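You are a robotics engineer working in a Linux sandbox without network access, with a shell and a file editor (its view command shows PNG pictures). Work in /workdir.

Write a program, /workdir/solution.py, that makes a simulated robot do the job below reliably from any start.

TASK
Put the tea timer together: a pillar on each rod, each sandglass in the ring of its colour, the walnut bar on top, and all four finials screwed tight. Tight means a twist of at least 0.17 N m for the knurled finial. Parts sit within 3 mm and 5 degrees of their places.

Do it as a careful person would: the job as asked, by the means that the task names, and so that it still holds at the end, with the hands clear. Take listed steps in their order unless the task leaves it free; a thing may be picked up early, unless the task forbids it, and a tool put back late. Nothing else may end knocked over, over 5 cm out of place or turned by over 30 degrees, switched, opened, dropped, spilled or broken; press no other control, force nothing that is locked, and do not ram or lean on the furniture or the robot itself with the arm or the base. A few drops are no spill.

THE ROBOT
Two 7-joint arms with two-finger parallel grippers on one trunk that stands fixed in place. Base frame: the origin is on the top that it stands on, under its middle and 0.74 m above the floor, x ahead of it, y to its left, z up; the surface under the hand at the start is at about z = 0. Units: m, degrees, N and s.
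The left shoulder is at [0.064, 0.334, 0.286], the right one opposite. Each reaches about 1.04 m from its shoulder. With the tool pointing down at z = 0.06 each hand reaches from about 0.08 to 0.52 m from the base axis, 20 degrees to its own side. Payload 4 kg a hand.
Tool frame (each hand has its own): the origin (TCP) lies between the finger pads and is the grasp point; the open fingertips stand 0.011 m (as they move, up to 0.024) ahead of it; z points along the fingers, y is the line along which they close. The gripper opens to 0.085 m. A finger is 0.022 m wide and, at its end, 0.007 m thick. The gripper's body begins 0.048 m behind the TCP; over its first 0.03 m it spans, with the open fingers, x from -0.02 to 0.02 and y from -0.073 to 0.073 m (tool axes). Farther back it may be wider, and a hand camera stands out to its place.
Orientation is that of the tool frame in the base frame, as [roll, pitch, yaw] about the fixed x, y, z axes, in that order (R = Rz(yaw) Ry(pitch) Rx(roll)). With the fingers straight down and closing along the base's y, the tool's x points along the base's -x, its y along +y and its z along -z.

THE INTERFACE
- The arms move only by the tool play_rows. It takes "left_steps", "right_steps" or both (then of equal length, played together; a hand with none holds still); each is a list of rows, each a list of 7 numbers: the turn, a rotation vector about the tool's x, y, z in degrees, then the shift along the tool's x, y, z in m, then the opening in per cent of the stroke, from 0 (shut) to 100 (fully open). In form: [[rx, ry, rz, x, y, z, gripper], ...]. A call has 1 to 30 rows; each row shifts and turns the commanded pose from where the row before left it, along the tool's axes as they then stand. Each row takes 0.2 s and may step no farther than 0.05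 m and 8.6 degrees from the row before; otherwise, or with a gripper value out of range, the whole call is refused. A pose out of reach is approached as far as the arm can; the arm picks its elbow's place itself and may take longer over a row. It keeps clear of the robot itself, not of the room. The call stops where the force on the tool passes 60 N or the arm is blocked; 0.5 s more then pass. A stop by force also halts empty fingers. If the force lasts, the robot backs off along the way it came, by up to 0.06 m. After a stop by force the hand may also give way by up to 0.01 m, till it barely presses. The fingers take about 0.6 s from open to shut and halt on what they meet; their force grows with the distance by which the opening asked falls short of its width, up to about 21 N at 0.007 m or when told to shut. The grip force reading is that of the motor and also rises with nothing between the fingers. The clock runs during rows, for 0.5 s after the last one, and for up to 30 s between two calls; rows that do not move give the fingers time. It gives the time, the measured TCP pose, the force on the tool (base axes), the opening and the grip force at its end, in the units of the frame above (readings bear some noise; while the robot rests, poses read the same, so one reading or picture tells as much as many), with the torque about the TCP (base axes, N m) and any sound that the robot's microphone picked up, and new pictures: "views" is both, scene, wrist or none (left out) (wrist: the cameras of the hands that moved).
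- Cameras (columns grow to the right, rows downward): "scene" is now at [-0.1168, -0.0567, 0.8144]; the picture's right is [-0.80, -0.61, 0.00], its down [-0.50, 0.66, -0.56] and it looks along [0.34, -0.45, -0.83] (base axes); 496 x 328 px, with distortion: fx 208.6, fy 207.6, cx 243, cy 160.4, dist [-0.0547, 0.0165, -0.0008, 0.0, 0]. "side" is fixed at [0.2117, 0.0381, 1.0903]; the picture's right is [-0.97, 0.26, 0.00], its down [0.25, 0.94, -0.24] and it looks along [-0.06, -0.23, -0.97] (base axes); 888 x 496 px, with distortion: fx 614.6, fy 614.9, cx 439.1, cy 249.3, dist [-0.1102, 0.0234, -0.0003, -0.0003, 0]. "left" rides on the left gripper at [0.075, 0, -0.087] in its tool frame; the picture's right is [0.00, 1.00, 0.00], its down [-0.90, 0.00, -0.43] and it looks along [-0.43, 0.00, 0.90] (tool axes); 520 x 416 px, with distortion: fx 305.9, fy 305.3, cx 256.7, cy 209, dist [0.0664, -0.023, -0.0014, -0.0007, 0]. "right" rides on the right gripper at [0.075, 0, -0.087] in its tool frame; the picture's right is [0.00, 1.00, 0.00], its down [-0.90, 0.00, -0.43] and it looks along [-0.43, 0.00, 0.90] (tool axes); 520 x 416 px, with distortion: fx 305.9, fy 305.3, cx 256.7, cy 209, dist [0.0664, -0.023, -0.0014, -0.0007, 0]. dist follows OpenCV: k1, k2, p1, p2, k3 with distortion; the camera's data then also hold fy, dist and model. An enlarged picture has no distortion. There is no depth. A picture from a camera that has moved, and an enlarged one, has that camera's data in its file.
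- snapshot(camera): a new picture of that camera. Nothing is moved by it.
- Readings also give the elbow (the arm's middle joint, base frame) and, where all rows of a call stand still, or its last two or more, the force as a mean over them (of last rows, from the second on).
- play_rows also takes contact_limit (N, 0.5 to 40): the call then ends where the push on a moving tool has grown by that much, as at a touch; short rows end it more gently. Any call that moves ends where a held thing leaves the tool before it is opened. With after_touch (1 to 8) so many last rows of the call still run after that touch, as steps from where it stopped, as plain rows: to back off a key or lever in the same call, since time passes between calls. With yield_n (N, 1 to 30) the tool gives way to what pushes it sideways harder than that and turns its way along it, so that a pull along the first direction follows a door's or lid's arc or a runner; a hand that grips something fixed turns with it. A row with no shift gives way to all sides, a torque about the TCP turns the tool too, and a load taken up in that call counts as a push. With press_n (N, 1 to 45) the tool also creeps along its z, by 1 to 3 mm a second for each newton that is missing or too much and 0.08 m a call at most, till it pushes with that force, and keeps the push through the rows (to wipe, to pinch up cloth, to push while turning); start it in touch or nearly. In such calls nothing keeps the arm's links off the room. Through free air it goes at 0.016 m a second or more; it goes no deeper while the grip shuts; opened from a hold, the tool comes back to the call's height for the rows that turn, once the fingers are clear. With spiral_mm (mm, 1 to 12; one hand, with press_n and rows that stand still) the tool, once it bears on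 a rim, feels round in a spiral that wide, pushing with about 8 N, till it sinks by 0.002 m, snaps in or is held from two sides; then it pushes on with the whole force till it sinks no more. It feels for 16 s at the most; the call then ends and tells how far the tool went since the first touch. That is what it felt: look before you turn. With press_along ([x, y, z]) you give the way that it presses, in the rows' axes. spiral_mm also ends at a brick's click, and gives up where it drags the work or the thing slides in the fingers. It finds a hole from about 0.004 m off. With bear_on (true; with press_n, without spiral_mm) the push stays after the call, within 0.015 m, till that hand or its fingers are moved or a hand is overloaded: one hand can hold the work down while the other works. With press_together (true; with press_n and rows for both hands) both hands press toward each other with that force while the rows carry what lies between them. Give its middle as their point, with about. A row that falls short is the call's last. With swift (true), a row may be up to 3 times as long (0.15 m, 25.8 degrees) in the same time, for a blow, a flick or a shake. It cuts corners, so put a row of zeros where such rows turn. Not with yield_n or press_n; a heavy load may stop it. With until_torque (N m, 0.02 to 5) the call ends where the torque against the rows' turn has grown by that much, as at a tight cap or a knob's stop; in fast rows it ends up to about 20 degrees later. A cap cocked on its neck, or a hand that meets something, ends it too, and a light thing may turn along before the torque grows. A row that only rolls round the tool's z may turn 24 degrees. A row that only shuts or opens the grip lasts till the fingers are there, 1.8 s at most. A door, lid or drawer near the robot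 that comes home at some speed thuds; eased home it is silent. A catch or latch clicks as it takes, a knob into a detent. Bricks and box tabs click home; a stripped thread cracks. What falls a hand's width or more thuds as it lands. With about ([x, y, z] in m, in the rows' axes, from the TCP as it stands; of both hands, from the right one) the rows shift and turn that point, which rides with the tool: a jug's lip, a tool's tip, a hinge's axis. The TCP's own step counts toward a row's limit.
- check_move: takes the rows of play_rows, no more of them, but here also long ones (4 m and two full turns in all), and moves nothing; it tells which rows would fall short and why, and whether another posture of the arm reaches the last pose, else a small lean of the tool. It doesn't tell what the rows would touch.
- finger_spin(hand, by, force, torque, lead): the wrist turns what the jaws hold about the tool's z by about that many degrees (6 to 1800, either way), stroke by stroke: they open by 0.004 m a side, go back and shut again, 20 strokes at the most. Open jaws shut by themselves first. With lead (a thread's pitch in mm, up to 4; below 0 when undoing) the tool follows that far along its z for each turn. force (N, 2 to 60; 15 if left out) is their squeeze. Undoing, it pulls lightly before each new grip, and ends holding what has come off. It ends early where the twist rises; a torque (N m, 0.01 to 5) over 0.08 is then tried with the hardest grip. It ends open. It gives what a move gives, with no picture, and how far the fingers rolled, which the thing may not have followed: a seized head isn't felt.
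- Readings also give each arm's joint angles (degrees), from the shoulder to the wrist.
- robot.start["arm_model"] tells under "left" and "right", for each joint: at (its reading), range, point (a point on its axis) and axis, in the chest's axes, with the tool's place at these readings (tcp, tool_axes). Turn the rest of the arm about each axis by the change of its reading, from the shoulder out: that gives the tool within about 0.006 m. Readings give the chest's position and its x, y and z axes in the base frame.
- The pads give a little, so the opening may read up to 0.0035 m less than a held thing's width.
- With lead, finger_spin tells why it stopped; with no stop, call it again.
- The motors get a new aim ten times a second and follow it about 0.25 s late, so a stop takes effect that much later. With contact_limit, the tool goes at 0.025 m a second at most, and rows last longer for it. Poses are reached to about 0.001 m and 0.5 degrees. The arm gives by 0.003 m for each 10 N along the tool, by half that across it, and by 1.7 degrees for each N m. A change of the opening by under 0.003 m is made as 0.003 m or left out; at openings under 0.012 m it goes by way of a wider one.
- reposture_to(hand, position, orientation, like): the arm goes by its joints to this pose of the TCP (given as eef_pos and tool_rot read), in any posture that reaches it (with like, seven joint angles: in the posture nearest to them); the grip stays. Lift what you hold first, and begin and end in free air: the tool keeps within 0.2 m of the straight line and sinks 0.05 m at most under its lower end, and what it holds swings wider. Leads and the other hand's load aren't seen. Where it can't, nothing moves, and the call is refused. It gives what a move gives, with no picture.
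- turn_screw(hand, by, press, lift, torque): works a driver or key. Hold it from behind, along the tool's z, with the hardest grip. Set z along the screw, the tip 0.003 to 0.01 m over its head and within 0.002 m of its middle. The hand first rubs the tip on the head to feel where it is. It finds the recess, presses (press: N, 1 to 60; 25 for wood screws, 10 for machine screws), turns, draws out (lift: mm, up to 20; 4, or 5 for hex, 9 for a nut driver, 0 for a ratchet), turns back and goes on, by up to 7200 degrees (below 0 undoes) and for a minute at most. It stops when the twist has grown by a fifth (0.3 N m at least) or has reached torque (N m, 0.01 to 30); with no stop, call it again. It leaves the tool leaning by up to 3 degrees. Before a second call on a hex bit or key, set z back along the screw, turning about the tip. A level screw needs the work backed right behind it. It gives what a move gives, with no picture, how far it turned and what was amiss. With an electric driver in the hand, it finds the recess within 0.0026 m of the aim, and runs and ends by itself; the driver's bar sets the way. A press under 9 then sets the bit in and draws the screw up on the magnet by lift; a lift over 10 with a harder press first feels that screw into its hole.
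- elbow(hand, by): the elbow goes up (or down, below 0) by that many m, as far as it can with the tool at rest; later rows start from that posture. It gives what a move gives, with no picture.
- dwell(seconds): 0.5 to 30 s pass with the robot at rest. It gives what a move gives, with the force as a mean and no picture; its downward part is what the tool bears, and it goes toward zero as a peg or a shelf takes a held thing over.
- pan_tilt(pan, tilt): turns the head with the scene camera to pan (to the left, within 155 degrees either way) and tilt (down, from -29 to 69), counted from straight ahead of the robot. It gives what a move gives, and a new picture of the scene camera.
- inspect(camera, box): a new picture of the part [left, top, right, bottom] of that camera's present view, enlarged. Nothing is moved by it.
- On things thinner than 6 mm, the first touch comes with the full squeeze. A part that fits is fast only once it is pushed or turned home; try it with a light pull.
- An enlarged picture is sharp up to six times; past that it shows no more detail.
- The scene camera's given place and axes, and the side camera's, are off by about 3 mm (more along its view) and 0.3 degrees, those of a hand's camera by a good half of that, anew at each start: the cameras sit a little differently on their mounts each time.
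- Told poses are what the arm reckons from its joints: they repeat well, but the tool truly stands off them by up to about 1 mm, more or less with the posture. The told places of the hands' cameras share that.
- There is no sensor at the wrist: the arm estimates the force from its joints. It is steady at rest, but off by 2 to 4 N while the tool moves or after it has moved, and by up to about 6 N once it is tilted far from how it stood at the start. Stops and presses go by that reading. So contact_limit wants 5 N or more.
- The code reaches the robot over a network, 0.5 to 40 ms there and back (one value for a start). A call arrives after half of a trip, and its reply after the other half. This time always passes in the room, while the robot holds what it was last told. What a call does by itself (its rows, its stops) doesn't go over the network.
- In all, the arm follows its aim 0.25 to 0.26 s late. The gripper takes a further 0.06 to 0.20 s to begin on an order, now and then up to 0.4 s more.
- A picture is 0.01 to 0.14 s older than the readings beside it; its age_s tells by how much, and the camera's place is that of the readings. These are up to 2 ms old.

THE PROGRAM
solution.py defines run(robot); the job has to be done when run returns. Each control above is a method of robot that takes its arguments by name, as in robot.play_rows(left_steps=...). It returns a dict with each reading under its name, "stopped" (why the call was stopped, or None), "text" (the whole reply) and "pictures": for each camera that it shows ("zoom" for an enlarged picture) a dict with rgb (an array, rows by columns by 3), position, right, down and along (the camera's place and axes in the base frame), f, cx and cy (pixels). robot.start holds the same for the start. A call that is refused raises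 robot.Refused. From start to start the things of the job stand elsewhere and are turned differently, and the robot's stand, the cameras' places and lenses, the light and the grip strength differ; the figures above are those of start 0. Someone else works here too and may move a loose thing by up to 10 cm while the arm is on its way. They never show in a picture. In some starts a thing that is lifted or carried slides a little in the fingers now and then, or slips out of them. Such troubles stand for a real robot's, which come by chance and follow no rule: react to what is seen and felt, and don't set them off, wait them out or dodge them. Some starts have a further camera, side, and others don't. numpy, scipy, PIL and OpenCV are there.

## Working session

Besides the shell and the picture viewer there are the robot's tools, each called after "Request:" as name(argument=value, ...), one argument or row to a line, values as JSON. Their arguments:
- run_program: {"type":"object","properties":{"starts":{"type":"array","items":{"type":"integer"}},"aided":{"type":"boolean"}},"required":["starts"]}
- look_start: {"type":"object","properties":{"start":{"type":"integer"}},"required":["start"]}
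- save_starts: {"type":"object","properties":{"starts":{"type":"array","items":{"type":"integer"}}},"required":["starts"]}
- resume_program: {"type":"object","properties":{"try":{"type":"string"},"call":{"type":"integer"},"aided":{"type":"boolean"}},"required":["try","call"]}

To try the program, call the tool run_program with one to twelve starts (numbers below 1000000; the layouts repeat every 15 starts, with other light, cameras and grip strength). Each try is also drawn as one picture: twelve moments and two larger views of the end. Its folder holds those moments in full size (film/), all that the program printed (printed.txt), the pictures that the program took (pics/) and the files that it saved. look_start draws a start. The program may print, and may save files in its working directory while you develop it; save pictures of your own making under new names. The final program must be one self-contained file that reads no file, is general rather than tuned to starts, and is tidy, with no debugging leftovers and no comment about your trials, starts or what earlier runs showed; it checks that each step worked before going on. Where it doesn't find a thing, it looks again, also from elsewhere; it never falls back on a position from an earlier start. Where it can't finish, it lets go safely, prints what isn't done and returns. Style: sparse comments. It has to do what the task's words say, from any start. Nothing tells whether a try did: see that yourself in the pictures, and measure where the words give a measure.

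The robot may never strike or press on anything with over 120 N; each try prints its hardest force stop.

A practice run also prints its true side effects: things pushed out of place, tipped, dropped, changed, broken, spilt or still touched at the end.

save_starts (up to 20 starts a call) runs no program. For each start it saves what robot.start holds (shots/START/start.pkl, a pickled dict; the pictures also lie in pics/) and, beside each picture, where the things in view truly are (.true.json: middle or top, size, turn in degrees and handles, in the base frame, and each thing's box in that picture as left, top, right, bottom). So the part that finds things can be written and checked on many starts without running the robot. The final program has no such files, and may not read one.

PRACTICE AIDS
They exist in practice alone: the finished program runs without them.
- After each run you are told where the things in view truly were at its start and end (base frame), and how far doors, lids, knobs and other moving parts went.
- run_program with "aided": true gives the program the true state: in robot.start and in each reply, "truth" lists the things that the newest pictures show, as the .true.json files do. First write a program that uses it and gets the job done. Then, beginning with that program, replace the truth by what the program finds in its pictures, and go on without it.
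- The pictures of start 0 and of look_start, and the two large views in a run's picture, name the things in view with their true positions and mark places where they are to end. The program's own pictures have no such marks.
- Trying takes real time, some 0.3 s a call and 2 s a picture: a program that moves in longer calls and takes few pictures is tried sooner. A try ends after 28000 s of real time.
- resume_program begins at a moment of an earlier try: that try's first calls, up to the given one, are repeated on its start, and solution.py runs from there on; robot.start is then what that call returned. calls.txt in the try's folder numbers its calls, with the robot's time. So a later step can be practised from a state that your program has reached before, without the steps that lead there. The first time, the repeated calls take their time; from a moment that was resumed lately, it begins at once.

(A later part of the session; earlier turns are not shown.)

```bash
cd /workdir; cat > dump.py <<'E'
import pickle, json, glob, numpy as np
for s in range(15):
    d=pickle.load(open(f'shots/{s}/start.pkl','rb'))
    print('=== start',s,list(d['pictures']), 'pan', d['head pan, tilt'], 'chest',d['chest position'])
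    print(' L',d['left_eef_pos'],d['left_tool_rot'],d['left_joint angles'])
    print(' R',d['right_eef_pos'],d['right_tool_rot'],d['right_joint angles'])
    print(' sh',d['arm_model']['left']['point'][1],d['arm_model']['right']['point'][1], 'scene',d['pictures']['scene']['position'], d['pictures']['scene']['rgb'].shape,d['pictures']['right']['rgb'].shape,d['pictures']['right']['f'])
    T={}
    for f in glob.glob(f'shots/{s}/pics/*.true.json'):
        for t in json.load(open(f))['things']:
            T[(t['name'],tuple(t['centre']))]=t
    for k in sorted(T):
        t=T[k]; print('   ',t['name'],t['centre'],t['size'],t['yaw'],t['foot_top_z'], {a:b for a,b in t.items() if a not in('name','centre','size','yaw','foot_top_z','box','tilt')} or '')
E
python3 dump.py
```

```text
=== start 0 ['scene', 'right', 'left', 'side'] pan [-52.7, 55.8] chest [-0.0, 0.0, 0.2859]
 L [0.5353, -0.0897, 0.2592] [180.0, 0.0, 179.9] [42.2, 49.4, 2.8, 38.9, -2.1, 91.8, 139.7]
 R [0.401, -0.4824, 0.2982] [-179.9, 0.1, -179.9] [12.3, 11.5, 44.6, 98.3, -8.4, 73.5, -145.8]
 sh [0.0636, 0.334, 0.0] [0.0611, -0.3353, 0.0] scene [-0.1168 -0.0567  0.8144] (328, 496, 3) (416, 520, 3) 305.9
    bar rest [0.482, -0.443, 0.007] [0.17, 0.08, 0.014] -53.0 [0.0, 0.014] 
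    brass pillar [0.069, -0.222, 0.055] [0.016, 0.016, 0.086] -41.0 [0.012, 0.098] 
    brass pillar [0.108, -0.178, 0.055] [0.016, 0.016, 0.086] -41.0 [0.012, 0.098] 
    brass pillar [0.146, -0.135, 0.055] [0.016, 0.016, 0.086] -41.0 [0.012, 0.098] 
    brass pillar [0.184, -0.091, 0.055] [0.016, 0.016, 0.086] -41.0 [0.012, 0.098] 
    green sandglass [0.135, -0.03, 0.048] [0.028, 0.028, 0.095] -67.0 [0.0, 0.095] 
    knurled finial [0.266, -0.465, 0.013] [0.025, 0.025, 0.026] -46.0 [0.0, 0.026] 
    knurled finial [0.306, -0.594, 0.013] [0.025, 0.025, 0.026] -58.0 [0.0, 0.026] 
    knurled finial [0.33, -0.534, 0.013] [0.025, 0.025, 0.026] -64.0 [0.0, 0.026] 
    knurled finial [0.437, -0.581, 0.013] [0.025, 0.025, 0.026] -29.0 [0.0, 0.026] 
    marble timer base [0.251, -0.308, 0.067] [0.23, 0.08, 0.133] -45.0 [0.0, 0.134] 
    red sandglass [0.03, -0.125, 0.048] [0.028, 0.028, 0.095] -44.0 [0.0, 0.095] 
    walnut top bar [0.482, -0.443, 0.021] [0.222, 0.044, 0.013] -53.0 [0.014, 0.027] 
    yellow sandglass [-0.08, -0.229, 0.048] [0.028, 0.028, 0.095] -60.0 [0.0, 0.095] 
=== start 1 ['scene', 'right', 'left', 'side'] pan [0.8, 71.0] chest [0.0001, -0.0, 0.2857]
 L [0.4515, 0.4726, 0.3376] [-179.9, 0.0, -179.8] [3.2, 15.4, 31.5, 84.7, -8.1, 82.3, -151.7]
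 R [0.3744, 0.0358, 0.2815] [180.0, 0.0, 180.0] [49.5, 25.0, 0.6, 79.1, -0.3, 75.9, 131.1]
 sh [0.0603, 0.3354, 0.0] [0.0641, -0.3335, 0.0] scene [-0.107   0.0008  0.7978] (328, 496, 3) (416, 520, 3) 305.9
    brass pillar [0.087, 0.185, 0.055] [0.016, 0.016, 0.086] -90.0 [0.012, 0.098] 
    brass pillar [0.145, 0.185, 0.055] [0.016, 0.016, 0.086] -90.0 [0.012, 0.098] 
    brass pillar [0.203, 0.185, 0.055] [0.016, 0.016, 0.086] -90.0 [0.012, 0.098] 
    brass pillar [0.261, 0.185, 0.055] [0.016, 0.016, 0.086] -90.0 [0.012, 0.098] 
    green sandglass [0.141, 0.377, 0.048] [0.028, 0.028, 0.095] -95.0 [0.0, 0.095] 
    knurled finial [-0.023, -0.102, 0.013] [0.025, 0.025, 0.026] -72.0 [0.0, 0.026] 
    knurled finial [0.01, -0.25, 0.013] [0.025, 0.025, 0.026] -108.0 [0.0, 0.026] 
    knurled finial [0.169, -0.198, 0.013] [0.025, 0.025, 0.026] -84.0 [0.0, 0.026] 
    knurled finial [0.246, -0.142, 0.013] [0.025, 0.025, 0.026] -127.0 [0.0, 0.026] 
    marble timer base [0.16, 0.005, 0.067] [0.23, 0.08, 0.133] -90.0 [0.0, 0.134] 
    pillar holder [0.174, 0.185, 0.016] [0.06, 0.24, 0.032] -90.0 [0.0, 0.032] 
    red sandglass [0.219, 0.341, 0.048] [0.028, 0.028, 0.095] -82.0 [0.0, 0.095] 
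    teak slat [0.26, 0.655, 0.021] [0.228, 0.05, 0.014] -90.0 [0.014, 0.028] 
    teak slat [0.335, 0.655, 0.021] [0.228, 0.05, 0.014] -90.0 [0.014, 0.028] 
    walnut top bar [0.313, -0.286, 0.021] [0.222, 0.044, 0.013] -92.0 [0.014, 0.027] 
    yellow sandglass [0.014, 0.196, 0.048] [0.028, 0.028, 0.095] -106.0 [0.0, 0.095] 
=== start 2 ['scene', 'right', 'left', 'side'] pan [-47.3, 66.0] chest [0.0001, 0.0002, 0.2858]
 L [0.5432, -0.0213, 0.2923] [-180.0, 0.0, 180.0] [35.8, 42.3, -0.2, 46.9, 0.2, 90.8, 144.0]
 R [0.4173, -0.6259, 0.264] [-180.0, 0.0, -179.9] [-30.8, 23.2, 13.3, 85.6, -5.5, 71.8, -135.1]
 sh [0.0631, 0.3344, 0.0] [0.0572, -0.3346, 0.0] scene [-0.1198 -0.0436  0.8027] (328, 496, 3) (416, 520, 3) 305.9
    bar rest [0.48, -0.426, 0.007] [0.17, 0.08, 0.014] -62.0 [0.0, 0.014] 
    brass pillar [0.078, -0.186, 0.055] [0.016, 0.016, 0.086] -42.0 [0.012, 0.098] 
    brass pillar [0.117, -0.143, 0.055] [0.016, 0.016, 0.086] -42.0 [0.012, 0.098] 
    brass pillar [0.156, -0.1, 0.055] [0.016, 0.016, 0.086] -42.0 [0.012, 0.098] 
    brass pillar [0.194, -0.057, 0.055] [0.016, 0.016, 0.086] -42.0 [0.012, 0.098] 
    green sandglass [0.129, 0.037, 0.048] [0.028, 0.028, 0.095] -17.0 [0.0, 0.095] 
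    knurled finial [0.262, -0.518, 0.013] [0.025, 0.025, 0.026] -46.0 [0.0, 0.026] 
    knurled finial [0.297, -0.477, 0.013] [0.025, 0.025, 0.026] -77.0 [0.0, 0.026] 
    knurled finial [0.331, -0.539, 0.013] [0.025, 0.025, 0.026] -20.0 [0.0, 0.026] 
    knurled finial [0.458, -0.562, 0.013] [0.025, 0.025, 0.026] -45.0 [0.0, 0.026] 
    marble timer base [0.251, -0.308, 0.067] [0.23, 0.08, 0.133] -45.0 [0.0, 0.134] 
    red sandglass [0.067, -0.062, 0.048] [0.028, 0.028, 0.095] -56.0 [0.0, 0.095] 
    walnut top bar [0.48, -0.426, 0.021] [0.222, 0.044, 0.013] -62.0 [0.014, 0.027] 
    yellow sandglass [-0.009, -0.278, 0.048] [0.028, 0.028, 0.095] -16.0 [0.0, 0.095] 
=== start 3 ['scene', 'right', 'left', 'side'] pan [-27.5, 62.4] chest [0.0001, 0.0001, 0.2857]
 L [0.3738, -0.0432, 0.351] [-179.9, 0.0, -180.0] [52.6, 24.2, 4.7, 67.5, -1.9, 88.4, 131.8]
 R [0.4102, -0.5189, 0.295] [-180.0, 0.0, 179.8] [-3.5, 14.1, 32.0, 94.3, -7.7, 73.8, -143.2]
 sh [0.0643, 0.3333, 0.0] [0.0597, -0.3354, 0.0] scene [-0.1034 -0.0294  0.8066] (328, 496, 3) (416, 520, 3) 305.9
    bar rest [0.514, -0.344, 0.007] [0.17, 0.08, 0.014] -81.0 [0.0, 0.014] 
    brass pillar [0.064, -0.192, 0.055] [0.016, 0.016, 0.086] -50.0 [0.012, 0.098] 
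    brass pillar [0.108, -0.155, 0.055] [0.016, 0.016, 0.086] -50.0 [0.012, 0.098] 
    brass pillar [0.153, -0.118, 0.055] [0.016, 0.016, 0.086] -50.0 [0.012, 0.098] 
    brass pillar [0.198, -0.081, 0.055] [0.016, 0.016, 0.086] -50.0 [0.012, 0.098] 
    green sandglass [0.172, 0.019, 0.048] [0.028, 0.028, 0.095] -40.0 [0.0, 0.095] 
    knurled finial [0.225, -0.52, 0.013] [0.025, 0.025, 0.026] -56.0 [0.0, 0.026] 
    knurled finial [0.312, -0.465, 0.013] [0.025, 0.025, 0.026] -44.0 [0.0, 0.026] 
    knurled finial [0.316, -0.63, 0.013] [0.025, 0.025, 0.026] -78.0 [0.0, 0.026] 
    knurled finial [0.396, -0.529, 0.013] [0.025, 0.025, 0.026] -37.0 [0.0, 0.026] 
    marble timer base [0.251, -0.308, 0.067] [0.23, 0.08, 0.133] -45.0 [0.0, 0.134] 
    pillar holder [0.131, -0.136, 0.016] [0.06, 0.24, 0.032] -50.0 [0.0, 0.032] 
    red sandglass [0.066, -0.094, 0.048] [0.028, 0.028, 0.095] -24.0 [0.0, 0.095] 
    walnut top bar [0.514, -0.344, 0.021] [0.222, 0.044, 0.013] -81.0 [0.014, 0.027] 
    yellow sandglass [0.002, -0.155, 0.048] [0.028, 0.028, 0.095] -61.0 [0.0, 0.095] 
=== start 4 ['scene', 'right', 'left', 'side'] pan [-51.3, 63.6] chest [0.0, 0.0001, 0.2858]
 L [0.5422, -0.0356, 0.2889] [-180.0, 0.0, -180.0] [35.0, 44.0, -5.7, 44.6, 4.0, 91.6, 141.0]
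 R [0.5135, -0.5445, 0.2526] [180.0, 0.0, -180.0] [-0.2, 32.4, 42.9, 79.8, -22.1, 76.3, -136.2]
 sh [0.0631, 0.3344, 0.0] [0.06, -0.3354, 0.0] scene [-0.121  -0.0486  0.8052] (328, 496, 3) (416, 520, 3) 305.9
    bar rest [0.468, -0.348, 0.007] [0.17, 0.08, 0.014] -62.0 [0.0, 0.014] 
    brass pillar [0.078, -0.148, 0.055] [0.016, 0.016, 0.086] -46.0 [0.012, 0.098] 
    brass pillar [0.119, -0.107, 0.055] [0.016, 0.016, 0.086] -46.0 [0.012, 0.098] 
    brass pillar [0.161, -0.067, 0.055] [0.016, 0.016, 0.086] -46.0 [0.012, 0.098] 
    brass pillar [0.202, -0.026, 0.055] [0.016, 0.016, 0.086] -46.0 [0.012, 0.098] 
    green sandglass [0.099, 0.002, 0.048] [0.028, 0.028, 0.095] -61.0 [0.0, 0.095] 
    knurled finial [0.221, -0.54, 0.013] [0.025, 0.025, 0.026] -38.0 [0.0, 0.026] 
    knurled finial [0.322, -0.556, 0.013] [0.025, 0.025, 0.026] -70.0 [0.0, 0.026] 
    knurled finial [0.363, -0.465, 0.013] [0.025, 0.025, 0.026] -34.0 [0.0, 0.026] 
    knurled finial [0.47, -0.547, 0.013] [0.025, 0.025, 0.026] -54.0 [0.0, 0.026] 
    marble timer base [0.251, -0.308, 0.067] [0.23, 0.08, 0.133] -45.0 [0.0, 0.134] 
    red sandglass [0.05, -0.221, 0.048] [0.028, 0.028, 0.095] -17.0 [0.0, 0.095] 
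    walnut top bar [0.468, -0.348, 0.021] [0.222, 0.044, 0.013] -62.0 [0.014, 0.027] 
    yellow sandglass [-0.022, -0.198, 0.048] [0.028, 0.028, 0.095] -59.0 [0.0, 0.095] 
=== start 5 ['scene', 'right', 'left', 'side'] pan [-25.2, 60.6] chest [-0.0, -0.0001, 0.2856]
 L [0.5423, -0.0294, 0.2812] [180.0, 0.0, 180.0] [34.3, 43.3, -5.9, 47.2, 4.1, 89.7, 141.4]
 R [0.4163, -0.6267, 0.2919] [180.0, 0.0, 180.0] [-32.2, 22.1, 11.6, 81.9, -4.4, 76.5, -136.1]
 sh [0.063, 0.3344, 0.0] [0.0571, -0.3345, 0.0] scene [-0.1003 -0.0282  0.8087] (328, 496, 3) (416, 520, 3) 305.9
    bar rest [0.524, -0.337, 0.007] [0.17, 0.08, 0.014] -62.0 [0.0, 0.014] 
    brass pillar [0.136, -0.147, 0.055] [0.016, 0.016, 0.086] -48.0 [0.012, 0.098] 
    brass pillar [0.179, -0.108, 0.055] [0.016, 0.016, 0.086] -48.0 [0.012, 0.098] 
    brass pillar [0.222, -0.069, 0.055] [0.016, 0.016, 0.086] -48.0 [0.012, 0.098] 
    brass pillar [0.265, -0.03, 0.055] [0.016, 0.016, 0.086] -48.0 [0.012, 0.098] 
    green sandglass [0.043, -0.142, 0.048] [0.028, 0.028, 0.095] -55.0 [0.0, 0.095] 
    knurled finial [0.325, -0.543, 0.013] [0.025, 0.025, 0.026] -53.0 [0.0, 0.026] 
    knurled finial [0.347, -0.468, 0.013] [0.025, 0.025, 0.026] -9.0 [0.0, 0.026] 
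    knurled finial [0.396, -0.578, 0.013] [0.025, 0.025, 0.026] -16.0 [0.0, 0.026] 
    knurled finial [0.441, -0.456, 0.013] [0.025, 0.025, 0.026] -29.0 [0.0, 0.026] 
    pillar holder [0.2, -0.088, 0.016] [0.06, 0.24, 0.032] -48.0 [0.0, 0.032] 
    red sandglass [0.093, -0.071, 0.048] [0.028, 0.028, 0.095] -17.0 [0.0, 0.095] 
    walnut top bar [0.524, -0.337, 0.021] [0.222, 0.044, 0.013] -62.0 [0.014, 0.027] 
    yellow sandglass [0.084, -0.219, 0.048] [0.028, 0.028, 0.095] -61.0 [0.0, 0.095] 
=== start 6 ['scene', 'right', 'left', 'side'] pan [-33.1, 64.0] chest [0.0001, -0.0001, 0.2858]
 L [0.3689, -0.0741, 0.3284] [-180.0, 0.0, -180.0] [54.2, 27.5, 3.1, 66.3, -1.4, 86.2, 128.6]
 R [0.4282, -0.6188, 0.2987] [-180.0, 0.0, -180.0] [-24.8, 22.8, 20.4, 80.3, -7.9, 78.3, -134.6]
 sh [0.0644, 0.3331, 0.0] [0.0577, -0.3349, 0.0] scene [-0.1081 -0.0338  0.8048] (328, 496, 3) (416, 520, 3) 305.9
    bar rest [0.525, -0.371, 0.007] [0.17, 0.08, 0.014] -55.0 [0.0, 0.014] 
    brass pillar [0.083, -0.186, 0.055] [0.016, 0.016, 0.086] -41.0 [0.012, 0.098] 
    brass pillar [0.121, -0.143, 0.055] [0.016, 0.016, 0.086] -41.0 [0.012, 0.098] 
    brass pillar [0.16, -0.099, 0.055] [0.016, 0.016, 0.086] -41.0 [0.012, 0.098] 
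    brass pillar [0.198, -0.056, 0.055] [0.016, 0.016, 0.086] -41.0 [0.012, 0.098] 
    green sandglass [0.101, -0.027, 0.048] [0.028, 0.028, 0.095] -38.0 [0.0, 0.095] 
    knurled finial [0.245, -0.524, 0.013] [0.025, 0.025, 0.026] -54.0 [0.0, 0.026] 
    knurled finial [0.275, -0.467, 0.013] [0.025, 0.025, 0.026] -76.0 [0.0, 0.026] 
    knurled finial [0.281, -0.563, 0.013] [0.025, 0.025, 0.026] -80.0 [0.0, 0.026] 
    knurled finial [0.406, -0.435, 0.013] [0.025, 0.025, 0.026] -77.0 [0.0, 0.026] 
    marble timer base [0.251, -0.308, 0.067] [0.23, 0.08, 0.133] -45.0 [0.0, 0.134] 
    pillar holder [0.141, -0.121, 0.016] [0.06, 0.24, 0.032] -41.0 [0.0, 0.032] 
    red sandglass [0.033, -0.084, 0.048] [0.028, 0.028, 0.095] -18.0 [0.0, 0.095] 
    walnut top bar [0.525, -0.371, 0.021] [0.222, 0.044, 0.013] -55.0 [0.014, 0.027] 
    yellow sandglass [-0.094, -0.178, 0.048] [0.028, 0.028, 0.095] -79.0 [0.0, 0.095] 
=== start 7 ['scene', 'right', 'left', 'side'] pan [-28.6, 62.8] chest [-0.0001, 0.0001, 0.2857]
 L [0.5418, -0.0412, 0.3045] [-179.9, 0.0, -180.0] [35.6, 44.7, -5.5, 40.3, 3.8, 95.1, 140.8]
 R [0.3981, -0.4848, 0.341] [-180.0, 0.0, 180.0] [6.3, 8.9, 37.1, 92.0, -5.5, 80.9, -148.7]
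 sh [0.0631, 0.3344, 0.0] [0.0606, -0.3353, 0.0] scene [-0.1044 -0.0303  0.8061] (328, 496, 3) (416, 520, 3) 305.9
    bar rest [0.502, -0.33, 0.007] [0.17, 0.08, 0.014] -8.0 [0.0, 0.014] 
    brass pillar [0.12, -0.192, 0.055] [0.016, 0.016, 0.086] -27.0 [0.012, 0.098] 
    brass pillar [0.146, -0.14, 0.055] [0.016, 0.016, 0.086] -27.0 [0.012, 0.098] 
    brass pillar [0.173, -0.089, 0.055] [0.016, 0.016, 0.086] -27.0 [0.012, 0.098] 
    brass pillar [0.199, -0.037, 0.055] [0.016, 0.016, 0.086] -27.0 [0.012, 0.098] 
    green sandglass [0.086, 0.021, 0.048] [0.028, 0.028, 0.095] -12.0 [0.0, 0.095] 
    knurled finial [0.194, -0.483, 0.013] [0.025, 0.025, 0.026] -62.0 [0.0, 0.026] 
    knurled finial [0.252, -0.545, 0.013] [0.025, 0.025, 0.026] -50.0 [0.0, 0.026] 
    knurled finial [0.303, -0.598, 0.013] [0.025, 0.025, 0.026] -60.0 [0.0, 0.026] 
    knurled finial [0.365, -0.45, 0.013] [0.025, 0.025, 0.026] -19.0 [0.0, 0.026] 
    marble timer base [0.251, -0.308, 0.067] [0.23, 0.08, 0.133] -45.0 [0.0, 0.134] 
    red sandglass [0.029, -0.091, 0.048] [0.028, 0.028, 0.095] -73.0 [0.0, 0.095] 
    walnut top bar [0.502, -0.33, 0.021] [0.222, 0.044, 0.013] -8.0 [0.014, 0.027] 
    yellow sandglass [-0.02, -0.21, 0.048] [0.028, 0.028, 0.095] -17.0 [0.0, 0.095] 
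=== start 8 ['scene', 'right', 'left', 'side'] pan [5.8, 70.1] chest [-0.0001, -0.0001, 0.2858]
 L [0.3773, 0.5006, 0.3398] [180.0, -0.1, 180.0] [0.6, 7.0, 33.5, 93.9, -3.9, 80.3, -146.7]
 R [0.375, 0.0283, 0.3181] [179.9, 0.0, 180.0] [48.8, 23.2, 0.4, 75.0, -0.2, 81.7, 131.7]
 sh [0.0601, 0.3354, 0.0] [0.064, -0.3335, 0.0] scene [-0.1061  0.0055  0.7987] (328, 496, 3) (416, 520, 3) 305.9
    brass pillar [0.078, 0.195, 0.055] [0.016, 0.016, 0.086] -91.0 [0.012, 0.098] 
    brass pillar [0.136, 0.193, 0.055] [0.016, 0.016, 0.086] -91.0 [0.012, 0.098] 
    brass pillar [0.194, 0.192, 0.055] [0.016, 0.016, 0.086] -91.0 [0.012, 0.098] 
    brass pillar [0.252, 0.19, 0.055] [0.016, 0.016, 0.086] -91.0 [0.012, 0.098] 
    copper pipe [0.11, 0.525, 0.108] [0.012, 0.012, 0.195] -90.0 [0.011, 0.206] 
    green sandglass [0.335, 0.291, 0.048] [0.028, 0.028, 0.095] -72.0 [0.0, 0.095] 
    knurled finial [-0.027, -0.114, 0.013] [0.025, 0.025, 0.026] -96.0 [0.0, 0.026] 
    knurled finial [0.007, -0.196, 0.013] [0.025, 0.025, 0.026] -117.0 [0.0, 0.026] 
    knurled finial [0.084, -0.163, 0.013] [0.025, 0.025, 0.026] -54.0 [0.0, 0.026] 
    knurled finial [0.132, -0.167, 0.013] [0.025, 0.025, 0.026] -81.0 [0.0, 0.026] 
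    marble timer base [0.16, 0.005, 0.067] [0.23, 0.08, 0.133] -90.0 [0.0, 0.134] 
    red sandglass [0.175, 0.334, 0.048] [0.028, 0.028, 0.095] -107.0 [0.0, 0.095] 
    teak slat [0.26, 0.655, 0.021] [0.228, 0.05, 0.014] -90.0 [0.014, 0.028] 
    teak slat [0.335, 0.655, 0.021] [0.228, 0.05, 0.014] -90.0 [0.014, 0.028] 
    walnut top bar [0.236, -0.26, 0.021] [0.222, 0.044, 0.013] -88.0 [0.014, 0.027] 
    yellow sandglass [-0.009, 0.286, 0.048] [0.028, 0.028, 0.095] -104.0 [0.0, 0.095] 
=== start 9 ['scene', 'right', 'left', 'side'] pan [0.1, 69.8] chest [-0.0, -0.0002, 0.2861]
 L [0.4517, 0.4831, 0.2882] [-180.0, 0.0, -180.0] [10.4, 19.3, 44.1, 91.5, -13.8, 74.8, -144.2]
 R [0.4982, -0.3349, 0.2438] [179.9, -0.2, 180.0] [39.5, 29.9, 62.2, 94.0, -27.4, 73.2, -152.1]
 sh [0.061, 0.3353, 0.0] [0.0634, -0.3341, 0.0] scene [-1.055e-01  1.000e-04  7.989e-01] (328, 496, 3) (416, 520, 3) 305.9
    bar rest [0.292, -0.303, 0.007] [0.17, 0.08, 0.014] -88.0 [0.0, 0.014] 
    brass pillar [0.06, 0.16, 0.055] [0.016, 0.016, 0.086] -94.0 [0.012, 0.098] 
    brass pillar [0.118, 0.155, 0.055] [0.016, 0.016, 0.086] -94.0 [0.012, 0.098] 
    brass pillar [0.176, 0.151, 0.055] [0.016, 0.016, 0.086] -94.0 [0.012, 0.098] 
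    brass pillar [0.234, 0.146, 0.055] [0.016, 0.016, 0.086] -94.0 [0.012, 0.098] 
    green sandglass [0.308, 0.173, 0.048] [0.028, 0.028, 0.095] -63.0 [0.0, 0.095] 
    knurled finial [0.02, -0.259, 0.013] [0.025, 0.025, 0.026] -101.0 [0.0, 0.026] 
    knurled finial [0.065, -0.189, 0.013] [0.025, 0.025, 0.026] -88.0 [0.0, 0.026] 
    knurled finial [0.068, -0.254, 0.013] [0.025, 0.025, 0.026] -76.0 [0.0, 0.026] 
    knurled finial [0.124, -0.265, 0.013] [0.025, 0.025, 0.026] -54.0 [0.0, 0.026] 
    red sandglass [0.194, 0.269, 0.048] [0.028, 0.028, 0.095] -64.0 [0.0, 0.095] 
    slat rest [0.26, 0.555, 0.007] [0.154, 0.2, 0.014] -90.0 [0.0, 0.014] 
    teak slat [0.26, 0.555, 0.021] [0.228, 0.05, 0.014] -90.0 [0.014, 0.028] 
    teak slat [0.335, 0.555, 0.021] [0.228, 0.05, 0.014] -90.0 [0.014, 0.028] 
    walnut top bar [0.292, -0.303, 0.021] [0.222, 0.044, 0.013] -88.0 [0.014, 0.027] 
    yellow sandglass [0.035, 0.248, 0.048] [0.028, 0.028, 0.095] -118.0 [0.0, 0.095] 
=== start 10 ['scene', 'right', 'left', 'side'] pan [-47.6, 65.2] chest [0.0001, 0.0001, 0.2857]
 L [0.5347, -0.092, 0.2654] [180.0, -0.1, -180.0] [44.0, 49.8, 8.6, 37.1, -6.6, 93.5, 141.1]
 R [0.4475, -0.6123, 0.2795] [180.0, 0.0, 180.0] [-23.6, 24.9, 19.6, 80.6, -8.4, 75.9, -136.5]
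 sh [0.0637, 0.3339, 0.0] [0.0578, -0.3349, 0.0] scene [-0.1192 -0.0446  0.8037] (328, 496, 3) (416, 520, 3) 305.9
    bar rest [0.543, -0.436, 0.007] [0.17, 0.08, 0.014] -37.0 [0.0, 0.014] 
    brass pillar [0.107, -0.181, 0.055] [0.016, 0.016, 0.086] -42.0 [0.012, 0.098] 
    brass pillar [0.146, -0.138, 0.055] [0.016, 0.016, 0.086] -42.0 [0.012, 0.098] 
    brass pillar [0.186, -0.095, 0.055] [0.016, 0.016, 0.086] -42.0 [0.012, 0.098] 
    brass pillar [0.225, -0.052, 0.055] [0.016, 0.016, 0.086] -42.0 [0.012, 0.098] 
    green sandglass [0.114, -0.019, 0.048] [0.028, 0.028, 0.095] -38.0 [0.0, 0.095] 
    knurled finial [0.259, -0.529, 0.013] [0.025, 0.025, 0.026] -40.0 [0.0, 0.026] 
    knurled finial [0.315, -0.459, 0.013] [0.025, 0.025, 0.026] -59.0 [0.0, 0.026] 
    knurled finial [0.372, -0.445, 0.013] [0.025, 0.025, 0.026] -18.0 [0.0, 0.026] 
    knurled finial [0.4, -0.483, 0.013] [0.025, 0.025, 0.026] -59.0 [0.0, 0.026] 
    marble timer base [0.251, -0.308, 0.067] [0.23, 0.08, 0.133] -45.0 [0.0, 0.134] 
    pillar holder [0.166, -0.116, 0.016] [0.06, 0.24, 0.032] -42.0 [0.0, 0.032] 
    red sandglass [0.079, -0.077, 0.048] [0.028, 0.028, 0.095] -33.0 [0.0, 0.095] 
    walnut top bar [0.543, -0.436, 0.021] [0.222, 0.044, 0.013] -37.0 [0.014, 0.027] 
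    yellow sandglass [-0.084, -0.209, 0.048] [0.028, 0.028, 0.095] -23.0 [0.0, 0.095] 
=== start 11 ['scene', 'right', 'left', 'side'] pan [2.0, 70.1] chest [0.0001, -0.0001, 0.2856]
 L [0.4102, 0.4742, 0.3341] [180.0, 0.0, 180.0] [20.2, 12.1, 53.5, 92.3, -9.8, 80.6, -145.8]
 R [0.374, 0.041, 0.3078] [179.9, 0.0, -180.0] [52.4, 24.6, 4.6, 74.7, -2.0, 80.7, 132.1]
 sh [0.0619, 0.335, 0.0] [0.0643, -0.3333, 0.0] scene [-0.1059  0.002   0.7987] (328, 496, 3) (416, 520, 3) 305.9
    brass pillar [0.079, 0.191, 0.055] [0.016, 0.016, 0.086] -89.0 [0.012, 0.098] 
    brass pillar [0.137, 0.192, 0.055] [0.016, 0.016, 0.086] -89.0 [0.012, 0.098] 
    brass pillar [0.195, 0.193, 0.055] [0.016, 0.016, 0.086] -89.0 [0.012, 0.098] 
    brass pillar [0.253, 0.194, 0.055] [0.016, 0.016, 0.086] -89.0 [0.012, 0.098] 
    copper pipe [0.11, 0.525, 0.108] [0.012, 0.012, 0.195] -90.0 [0.011, 0.206] 
    green sandglass [0.314, 0.26, 0.048] [0.028, 0.028, 0.095] -91.0 [0.0, 0.095] 
    knurled finial [0.02, -0.116, 0.013] [0.025, 0.025, 0.026] -61.0 [0.0, 0.026] 
    knurled finial [0.048, -0.186, 0.013] [0.025, 0.025, 0.026] -63.0 [0.0, 0.026] 
    knurled finial [0.152, -0.165, 0.013] [0.025, 0.025, 0.026] -114.0 [0.0, 0.026] 
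    knurled finial [0.17, -0.313, 0.013] [0.025, 0.025, 0.026] -76.0 [0.0, 0.026] 
    marble timer base [0.16, 0.005, 0.067] [0.23, 0.08, 0.133] -90.0 [0.0, 0.134] 
    pillar holder [0.166, 0.193, 0.016] [0.06, 0.24, 0.032] -89.0 [0.0, 0.032] 
    red sandglass [0.242, 0.283, 0.048] [0.028, 0.028, 0.095] -91.0 [0.0, 0.095] 
    teak slat [0.335, 0.655, 0.021] [0.228, 0.05, 0.014] -90.0 [0.014, 0.028] 
    walnut top bar [0.276, -0.225, 0.021] [0.222, 0.044, 0.013] -104.0 [0.014, 0.027] 
    yellow sandglass [0.187, 0.328, 0.048] [0.028, 0.028, 0.095] -73.0 [0.0, 0.095] 
=== start 12 ['scene', 'right', 'left', 'side'] pan [-23.5, 58.5] chest [-0.0001, 0.0001, 0.2857]
 L [0.5422, -0.0436, 0.3032] [-179.9, 0.1, 180.0] [36.5, 44.8, -3.4, 40.2, 2.4, 94.9, 141.3]
 R [0.4617, -0.565, 0.3331] [180.0, 0.0, 180.0] [-7.1, 23.2, 36.6, 76.1, -13.7, 85.1, -137.4]
 sh [0.0632, 0.3343, 0.0] [0.0593, -0.3353, 0.0] scene [-0.0974 -0.0272  0.8111] (328, 496, 3) (416, 520, 3) 305.9
    bar rest [0.512, -0.474, 0.007] [0.17, 0.08, 0.014] -27.0 [0.0, 0.014] 
    brass pillar [0.109, -0.194, 0.055] [0.016, 0.016, 0.086] -49.0 [0.012, 0.098] 
    brass pillar [0.153, -0.156, 0.055] [0.016, 0.016, 0.086] -49.0 [0.012, 0.098] 
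    brass pillar [0.197, -0.118, 0.055] [0.016, 0.016, 0.086] -49.0 [0.012, 0.098] 
    brass pillar [0.24, -0.08, 0.055] [0.016, 0.016, 0.086] -49.0 [0.012, 0.098] 
    green sandglass [0.126, 0.041, 0.048] [0.028, 0.028, 0.095] -60.0 [0.0, 0.095] 
    knurled finial [0.246, -0.533, 0.013] [0.025, 0.025, 0.026] -33.0 [0.0, 0.026] 
    knurled finial [0.306, -0.524, 0.013] [0.025, 0.025, 0.026] -7.0 [0.0, 0.026] 
    knurled finial [0.33, -0.454, 0.013] [0.025, 0.025, 0.026] -11.0 [0.0, 0.026] 
    knurled finial [0.362, -0.54, 0.013] [0.025, 0.025, 0.026] -57.0 [0.0, 0.026] 
    red sandglass [0.075, -0.103, 0.048] [0.028, 0.028, 0.095] -74.0 [0.0, 0.095] 
    walnut top bar [0.512, -0.474, 0.021] [0.222, 0.044, 0.013] -27.0 [0.014, 0.027] 
    yellow sandglass [-0.036, -0.193, 0.048] [0.028, 0.028, 0.095] -42.0 [0.0, 0.095] 
=== start 13 ['scene', 'right', 'left', 'side'] pan [-4.8, 68.8] chest [0.0001, 0.0001, 0.2857]
 L [0.393, 0.4885, 0.3144] [-180.0, 0.1, 180.0] [-1.2, 8.9, 29.0, 96.3, -4.5, 75.9, -149.0]
 R [0.3719, 0.0507, 0.2726] [180.0, -0.1, -180.0] [51.7, 26.6, 2.0, 78.2, -1.0, 75.4, 130.3]
 sh [0.0599, 0.3354, 0.0] [0.0642, -0.3333, 0.0] scene [-0.1042 -0.0047  0.8   ] (328, 496, 3) (416, 520, 3) 305.9
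    brass pillar [0.049, 0.179, 0.055] [0.016, 0.016, 0.086] -93.0 [0.012, 0.098] 
    brass pillar [0.107, 0.176, 0.055] [0.016, 0.016, 0.086] -93.0 [0.012, 0.098] 
    brass pillar [0.165, 0.173, 0.055] [0.016, 0.016, 0.086] -93.0 [0.012, 0.098] 
    brass pillar [0.223, 0.171, 0.055] [0.016, 0.016, 0.086] -93.0 [0.012, 0.098] 
    copper pipe [0.11, 0.525, 0.108] [0.012, 0.012, 0.195] -90.0 [0.011, 0.206] 
    green sandglass [0.221, 0.288, 0.048] [0.028, 0.028, 0.095] -86.0 [0.0, 0.095] 
    knurled finial [-0.014, -0.101, 0.013] [0.025, 0.025, 0.026] -97.0 [0.0, 0.026] 
    knurled finial [-0.013, -0.166, 0.013] [0.025, 0.025, 0.026] -71.0 [0.0, 0.026] 
    knurled finial [0.067, -0.24, 0.013] [0.025, 0.025, 0.026] -113.0 [0.0, 0.026] 
    knurled finial [0.115, -0.259, 0.013] [0.025, 0.025, 0.026] -96.0 [0.0, 0.026] 
    marble timer base [0.16, 0.005, 0.067] [0.23, 0.08, 0.133] -90.0 [0.0, 0.134] 
    red sandglass [0.209, 0.353, 0.048] [0.028, 0.028, 0.095] -77.0 [0.0, 0.095] 
    teak slat [0.26, 0.655, 0.021] [0.228, 0.05, 0.014] -90.0 [0.014, 0.028] 
    teak slat [0.335, 0.655, 0.021] [0.228, 0.05, 0.014] -90.0 [0.014, 0.028] 
    walnut top bar [0.192, -0.272, 0.021] [0.222, 0.044, 0.013] -87.0 [0.014, 0.027] 
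    yellow sandglass [0.147, 0.255, 0.048] [0.028, 0.028, 0.095] -53.0 [0.0, 0.095] 
=== start 14 ['scene', 'right', 'left', 'side'] pan [-32.4, 64.8] chest [-0.0001, -0.0001, 0.286]
 L [0.5368, -0.0843, 0.3019] [180.0, 0.0, 180.0] [43.9, 49.9, 12.1, 30.4, -9.3, 100.3, 142.2]
 R [0.4184, -0.4743, 0.2691] [-180.0, 0.0, 179.9] [16.2, 16.1, 49.6, 100.1, -13.1, 69.7, -143.2]
 sh [0.0637, 0.3339, 0.0] [0.0615, -0.3352, 0.0] scene [-0.1086 -0.0327  0.804 ] (328, 496, 3) (416, 520, 3) 305.9
    bar rest [0.491, -0.452, 0.007] [0.17, 0.08, 0.014] -17.0 [0.0, 0.014] 
    brass pillar [0.126, -0.175, 0.055] [0.016, 0.016, 0.086] -44.0 [0.012, 0.098] 
    brass pillar [0.166, -0.134, 0.055] [0.016, 0.016, 0.086] -44.0 [0.012, 0.098] 
    brass pillar [0.207, -0.092, 0.055] [0.016, 0.016, 0.086] -44.0 [0.012, 0.098] 
    brass pillar [0.247, -0.05, 0.055] [0.016, 0.016, 0.086] -44.0 [0.012, 0.098] 
    green sandglass [0.111, 0.031, 0.048] [0.028, 0.028, 0.095] -67.0 [0.0, 0.095] 
    knurled finial [0.261, -0.515, 0.013] [0.025, 0.025, 0.026] -72.0 [0.0, 0.026] 
    knurled finial [0.313, -0.614, 0.013] [0.025, 0.025, 0.026] -50.0 [0.0, 0.026] 
    knurled finial [0.332, -0.499, 0.013] [0.025, 0.025, 0.026] -67.0 [0.0, 0.026] 
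    knurled finial [0.4, -0.579, 0.013] [0.025, 0.025, 0.026] -65.0 [0.0, 0.026] 
    marble timer base [0.251, -0.308, 0.067] [0.23, 0.08, 0.133] -45.0 [0.0, 0.134] 
    red sandglass [0.128, -0.035, 0.048] [0.028, 0.028, 0.095] -79.0 [0.0, 0.095] 
    walnut top bar [0.491, -0.452, 0.021] [0.222, 0.044, 0.013] -17.0 [0.014, 0.027] 
    yellow sandglass [0.022, -0.197, 0.048] [0.028, 0.028, 0.095] -39.0 [0.0, 0.095] 
```

```bash
cd /workdir; cat > mont.py <<'E'
import pickle, sys, numpy as np
from PIL import Image
def mont(ims,cols,name):
    w=max(i.shape[1] for i in ims);h=max(i.shape[0] for i in ims)
    rows=(len(ims)+cols-1)//cols
    M=np.zeros((rows*h,cols*w,3),np.uint8)
    for k,i in enumerate(ims):
        M[k//cols*h:k//cols*h+i.shape[0],k%cols*w:k%cols*w+i.shape[1]]=i
    Image.fromarray(M).save(name)
if __name__=='__main__':
    D=[pickle.load(open(f'shots/{s}/start.pkl','rb')) for s in range(15)]
    mont([D[s]['pictures']['side']['rgb'] for s in (1,9,5,12)],2,'pics/m_side.png')
    mont([D[s]['pictures']['scene']['rgb'] for s in range(12)],3,'pics/m_scene.png')
    mont([D[s]['pictures']['right']['rgb'] for s in range(9)],3,'pics/m_right.png')
E
python3 mont.py
```

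```text
(no output)
```

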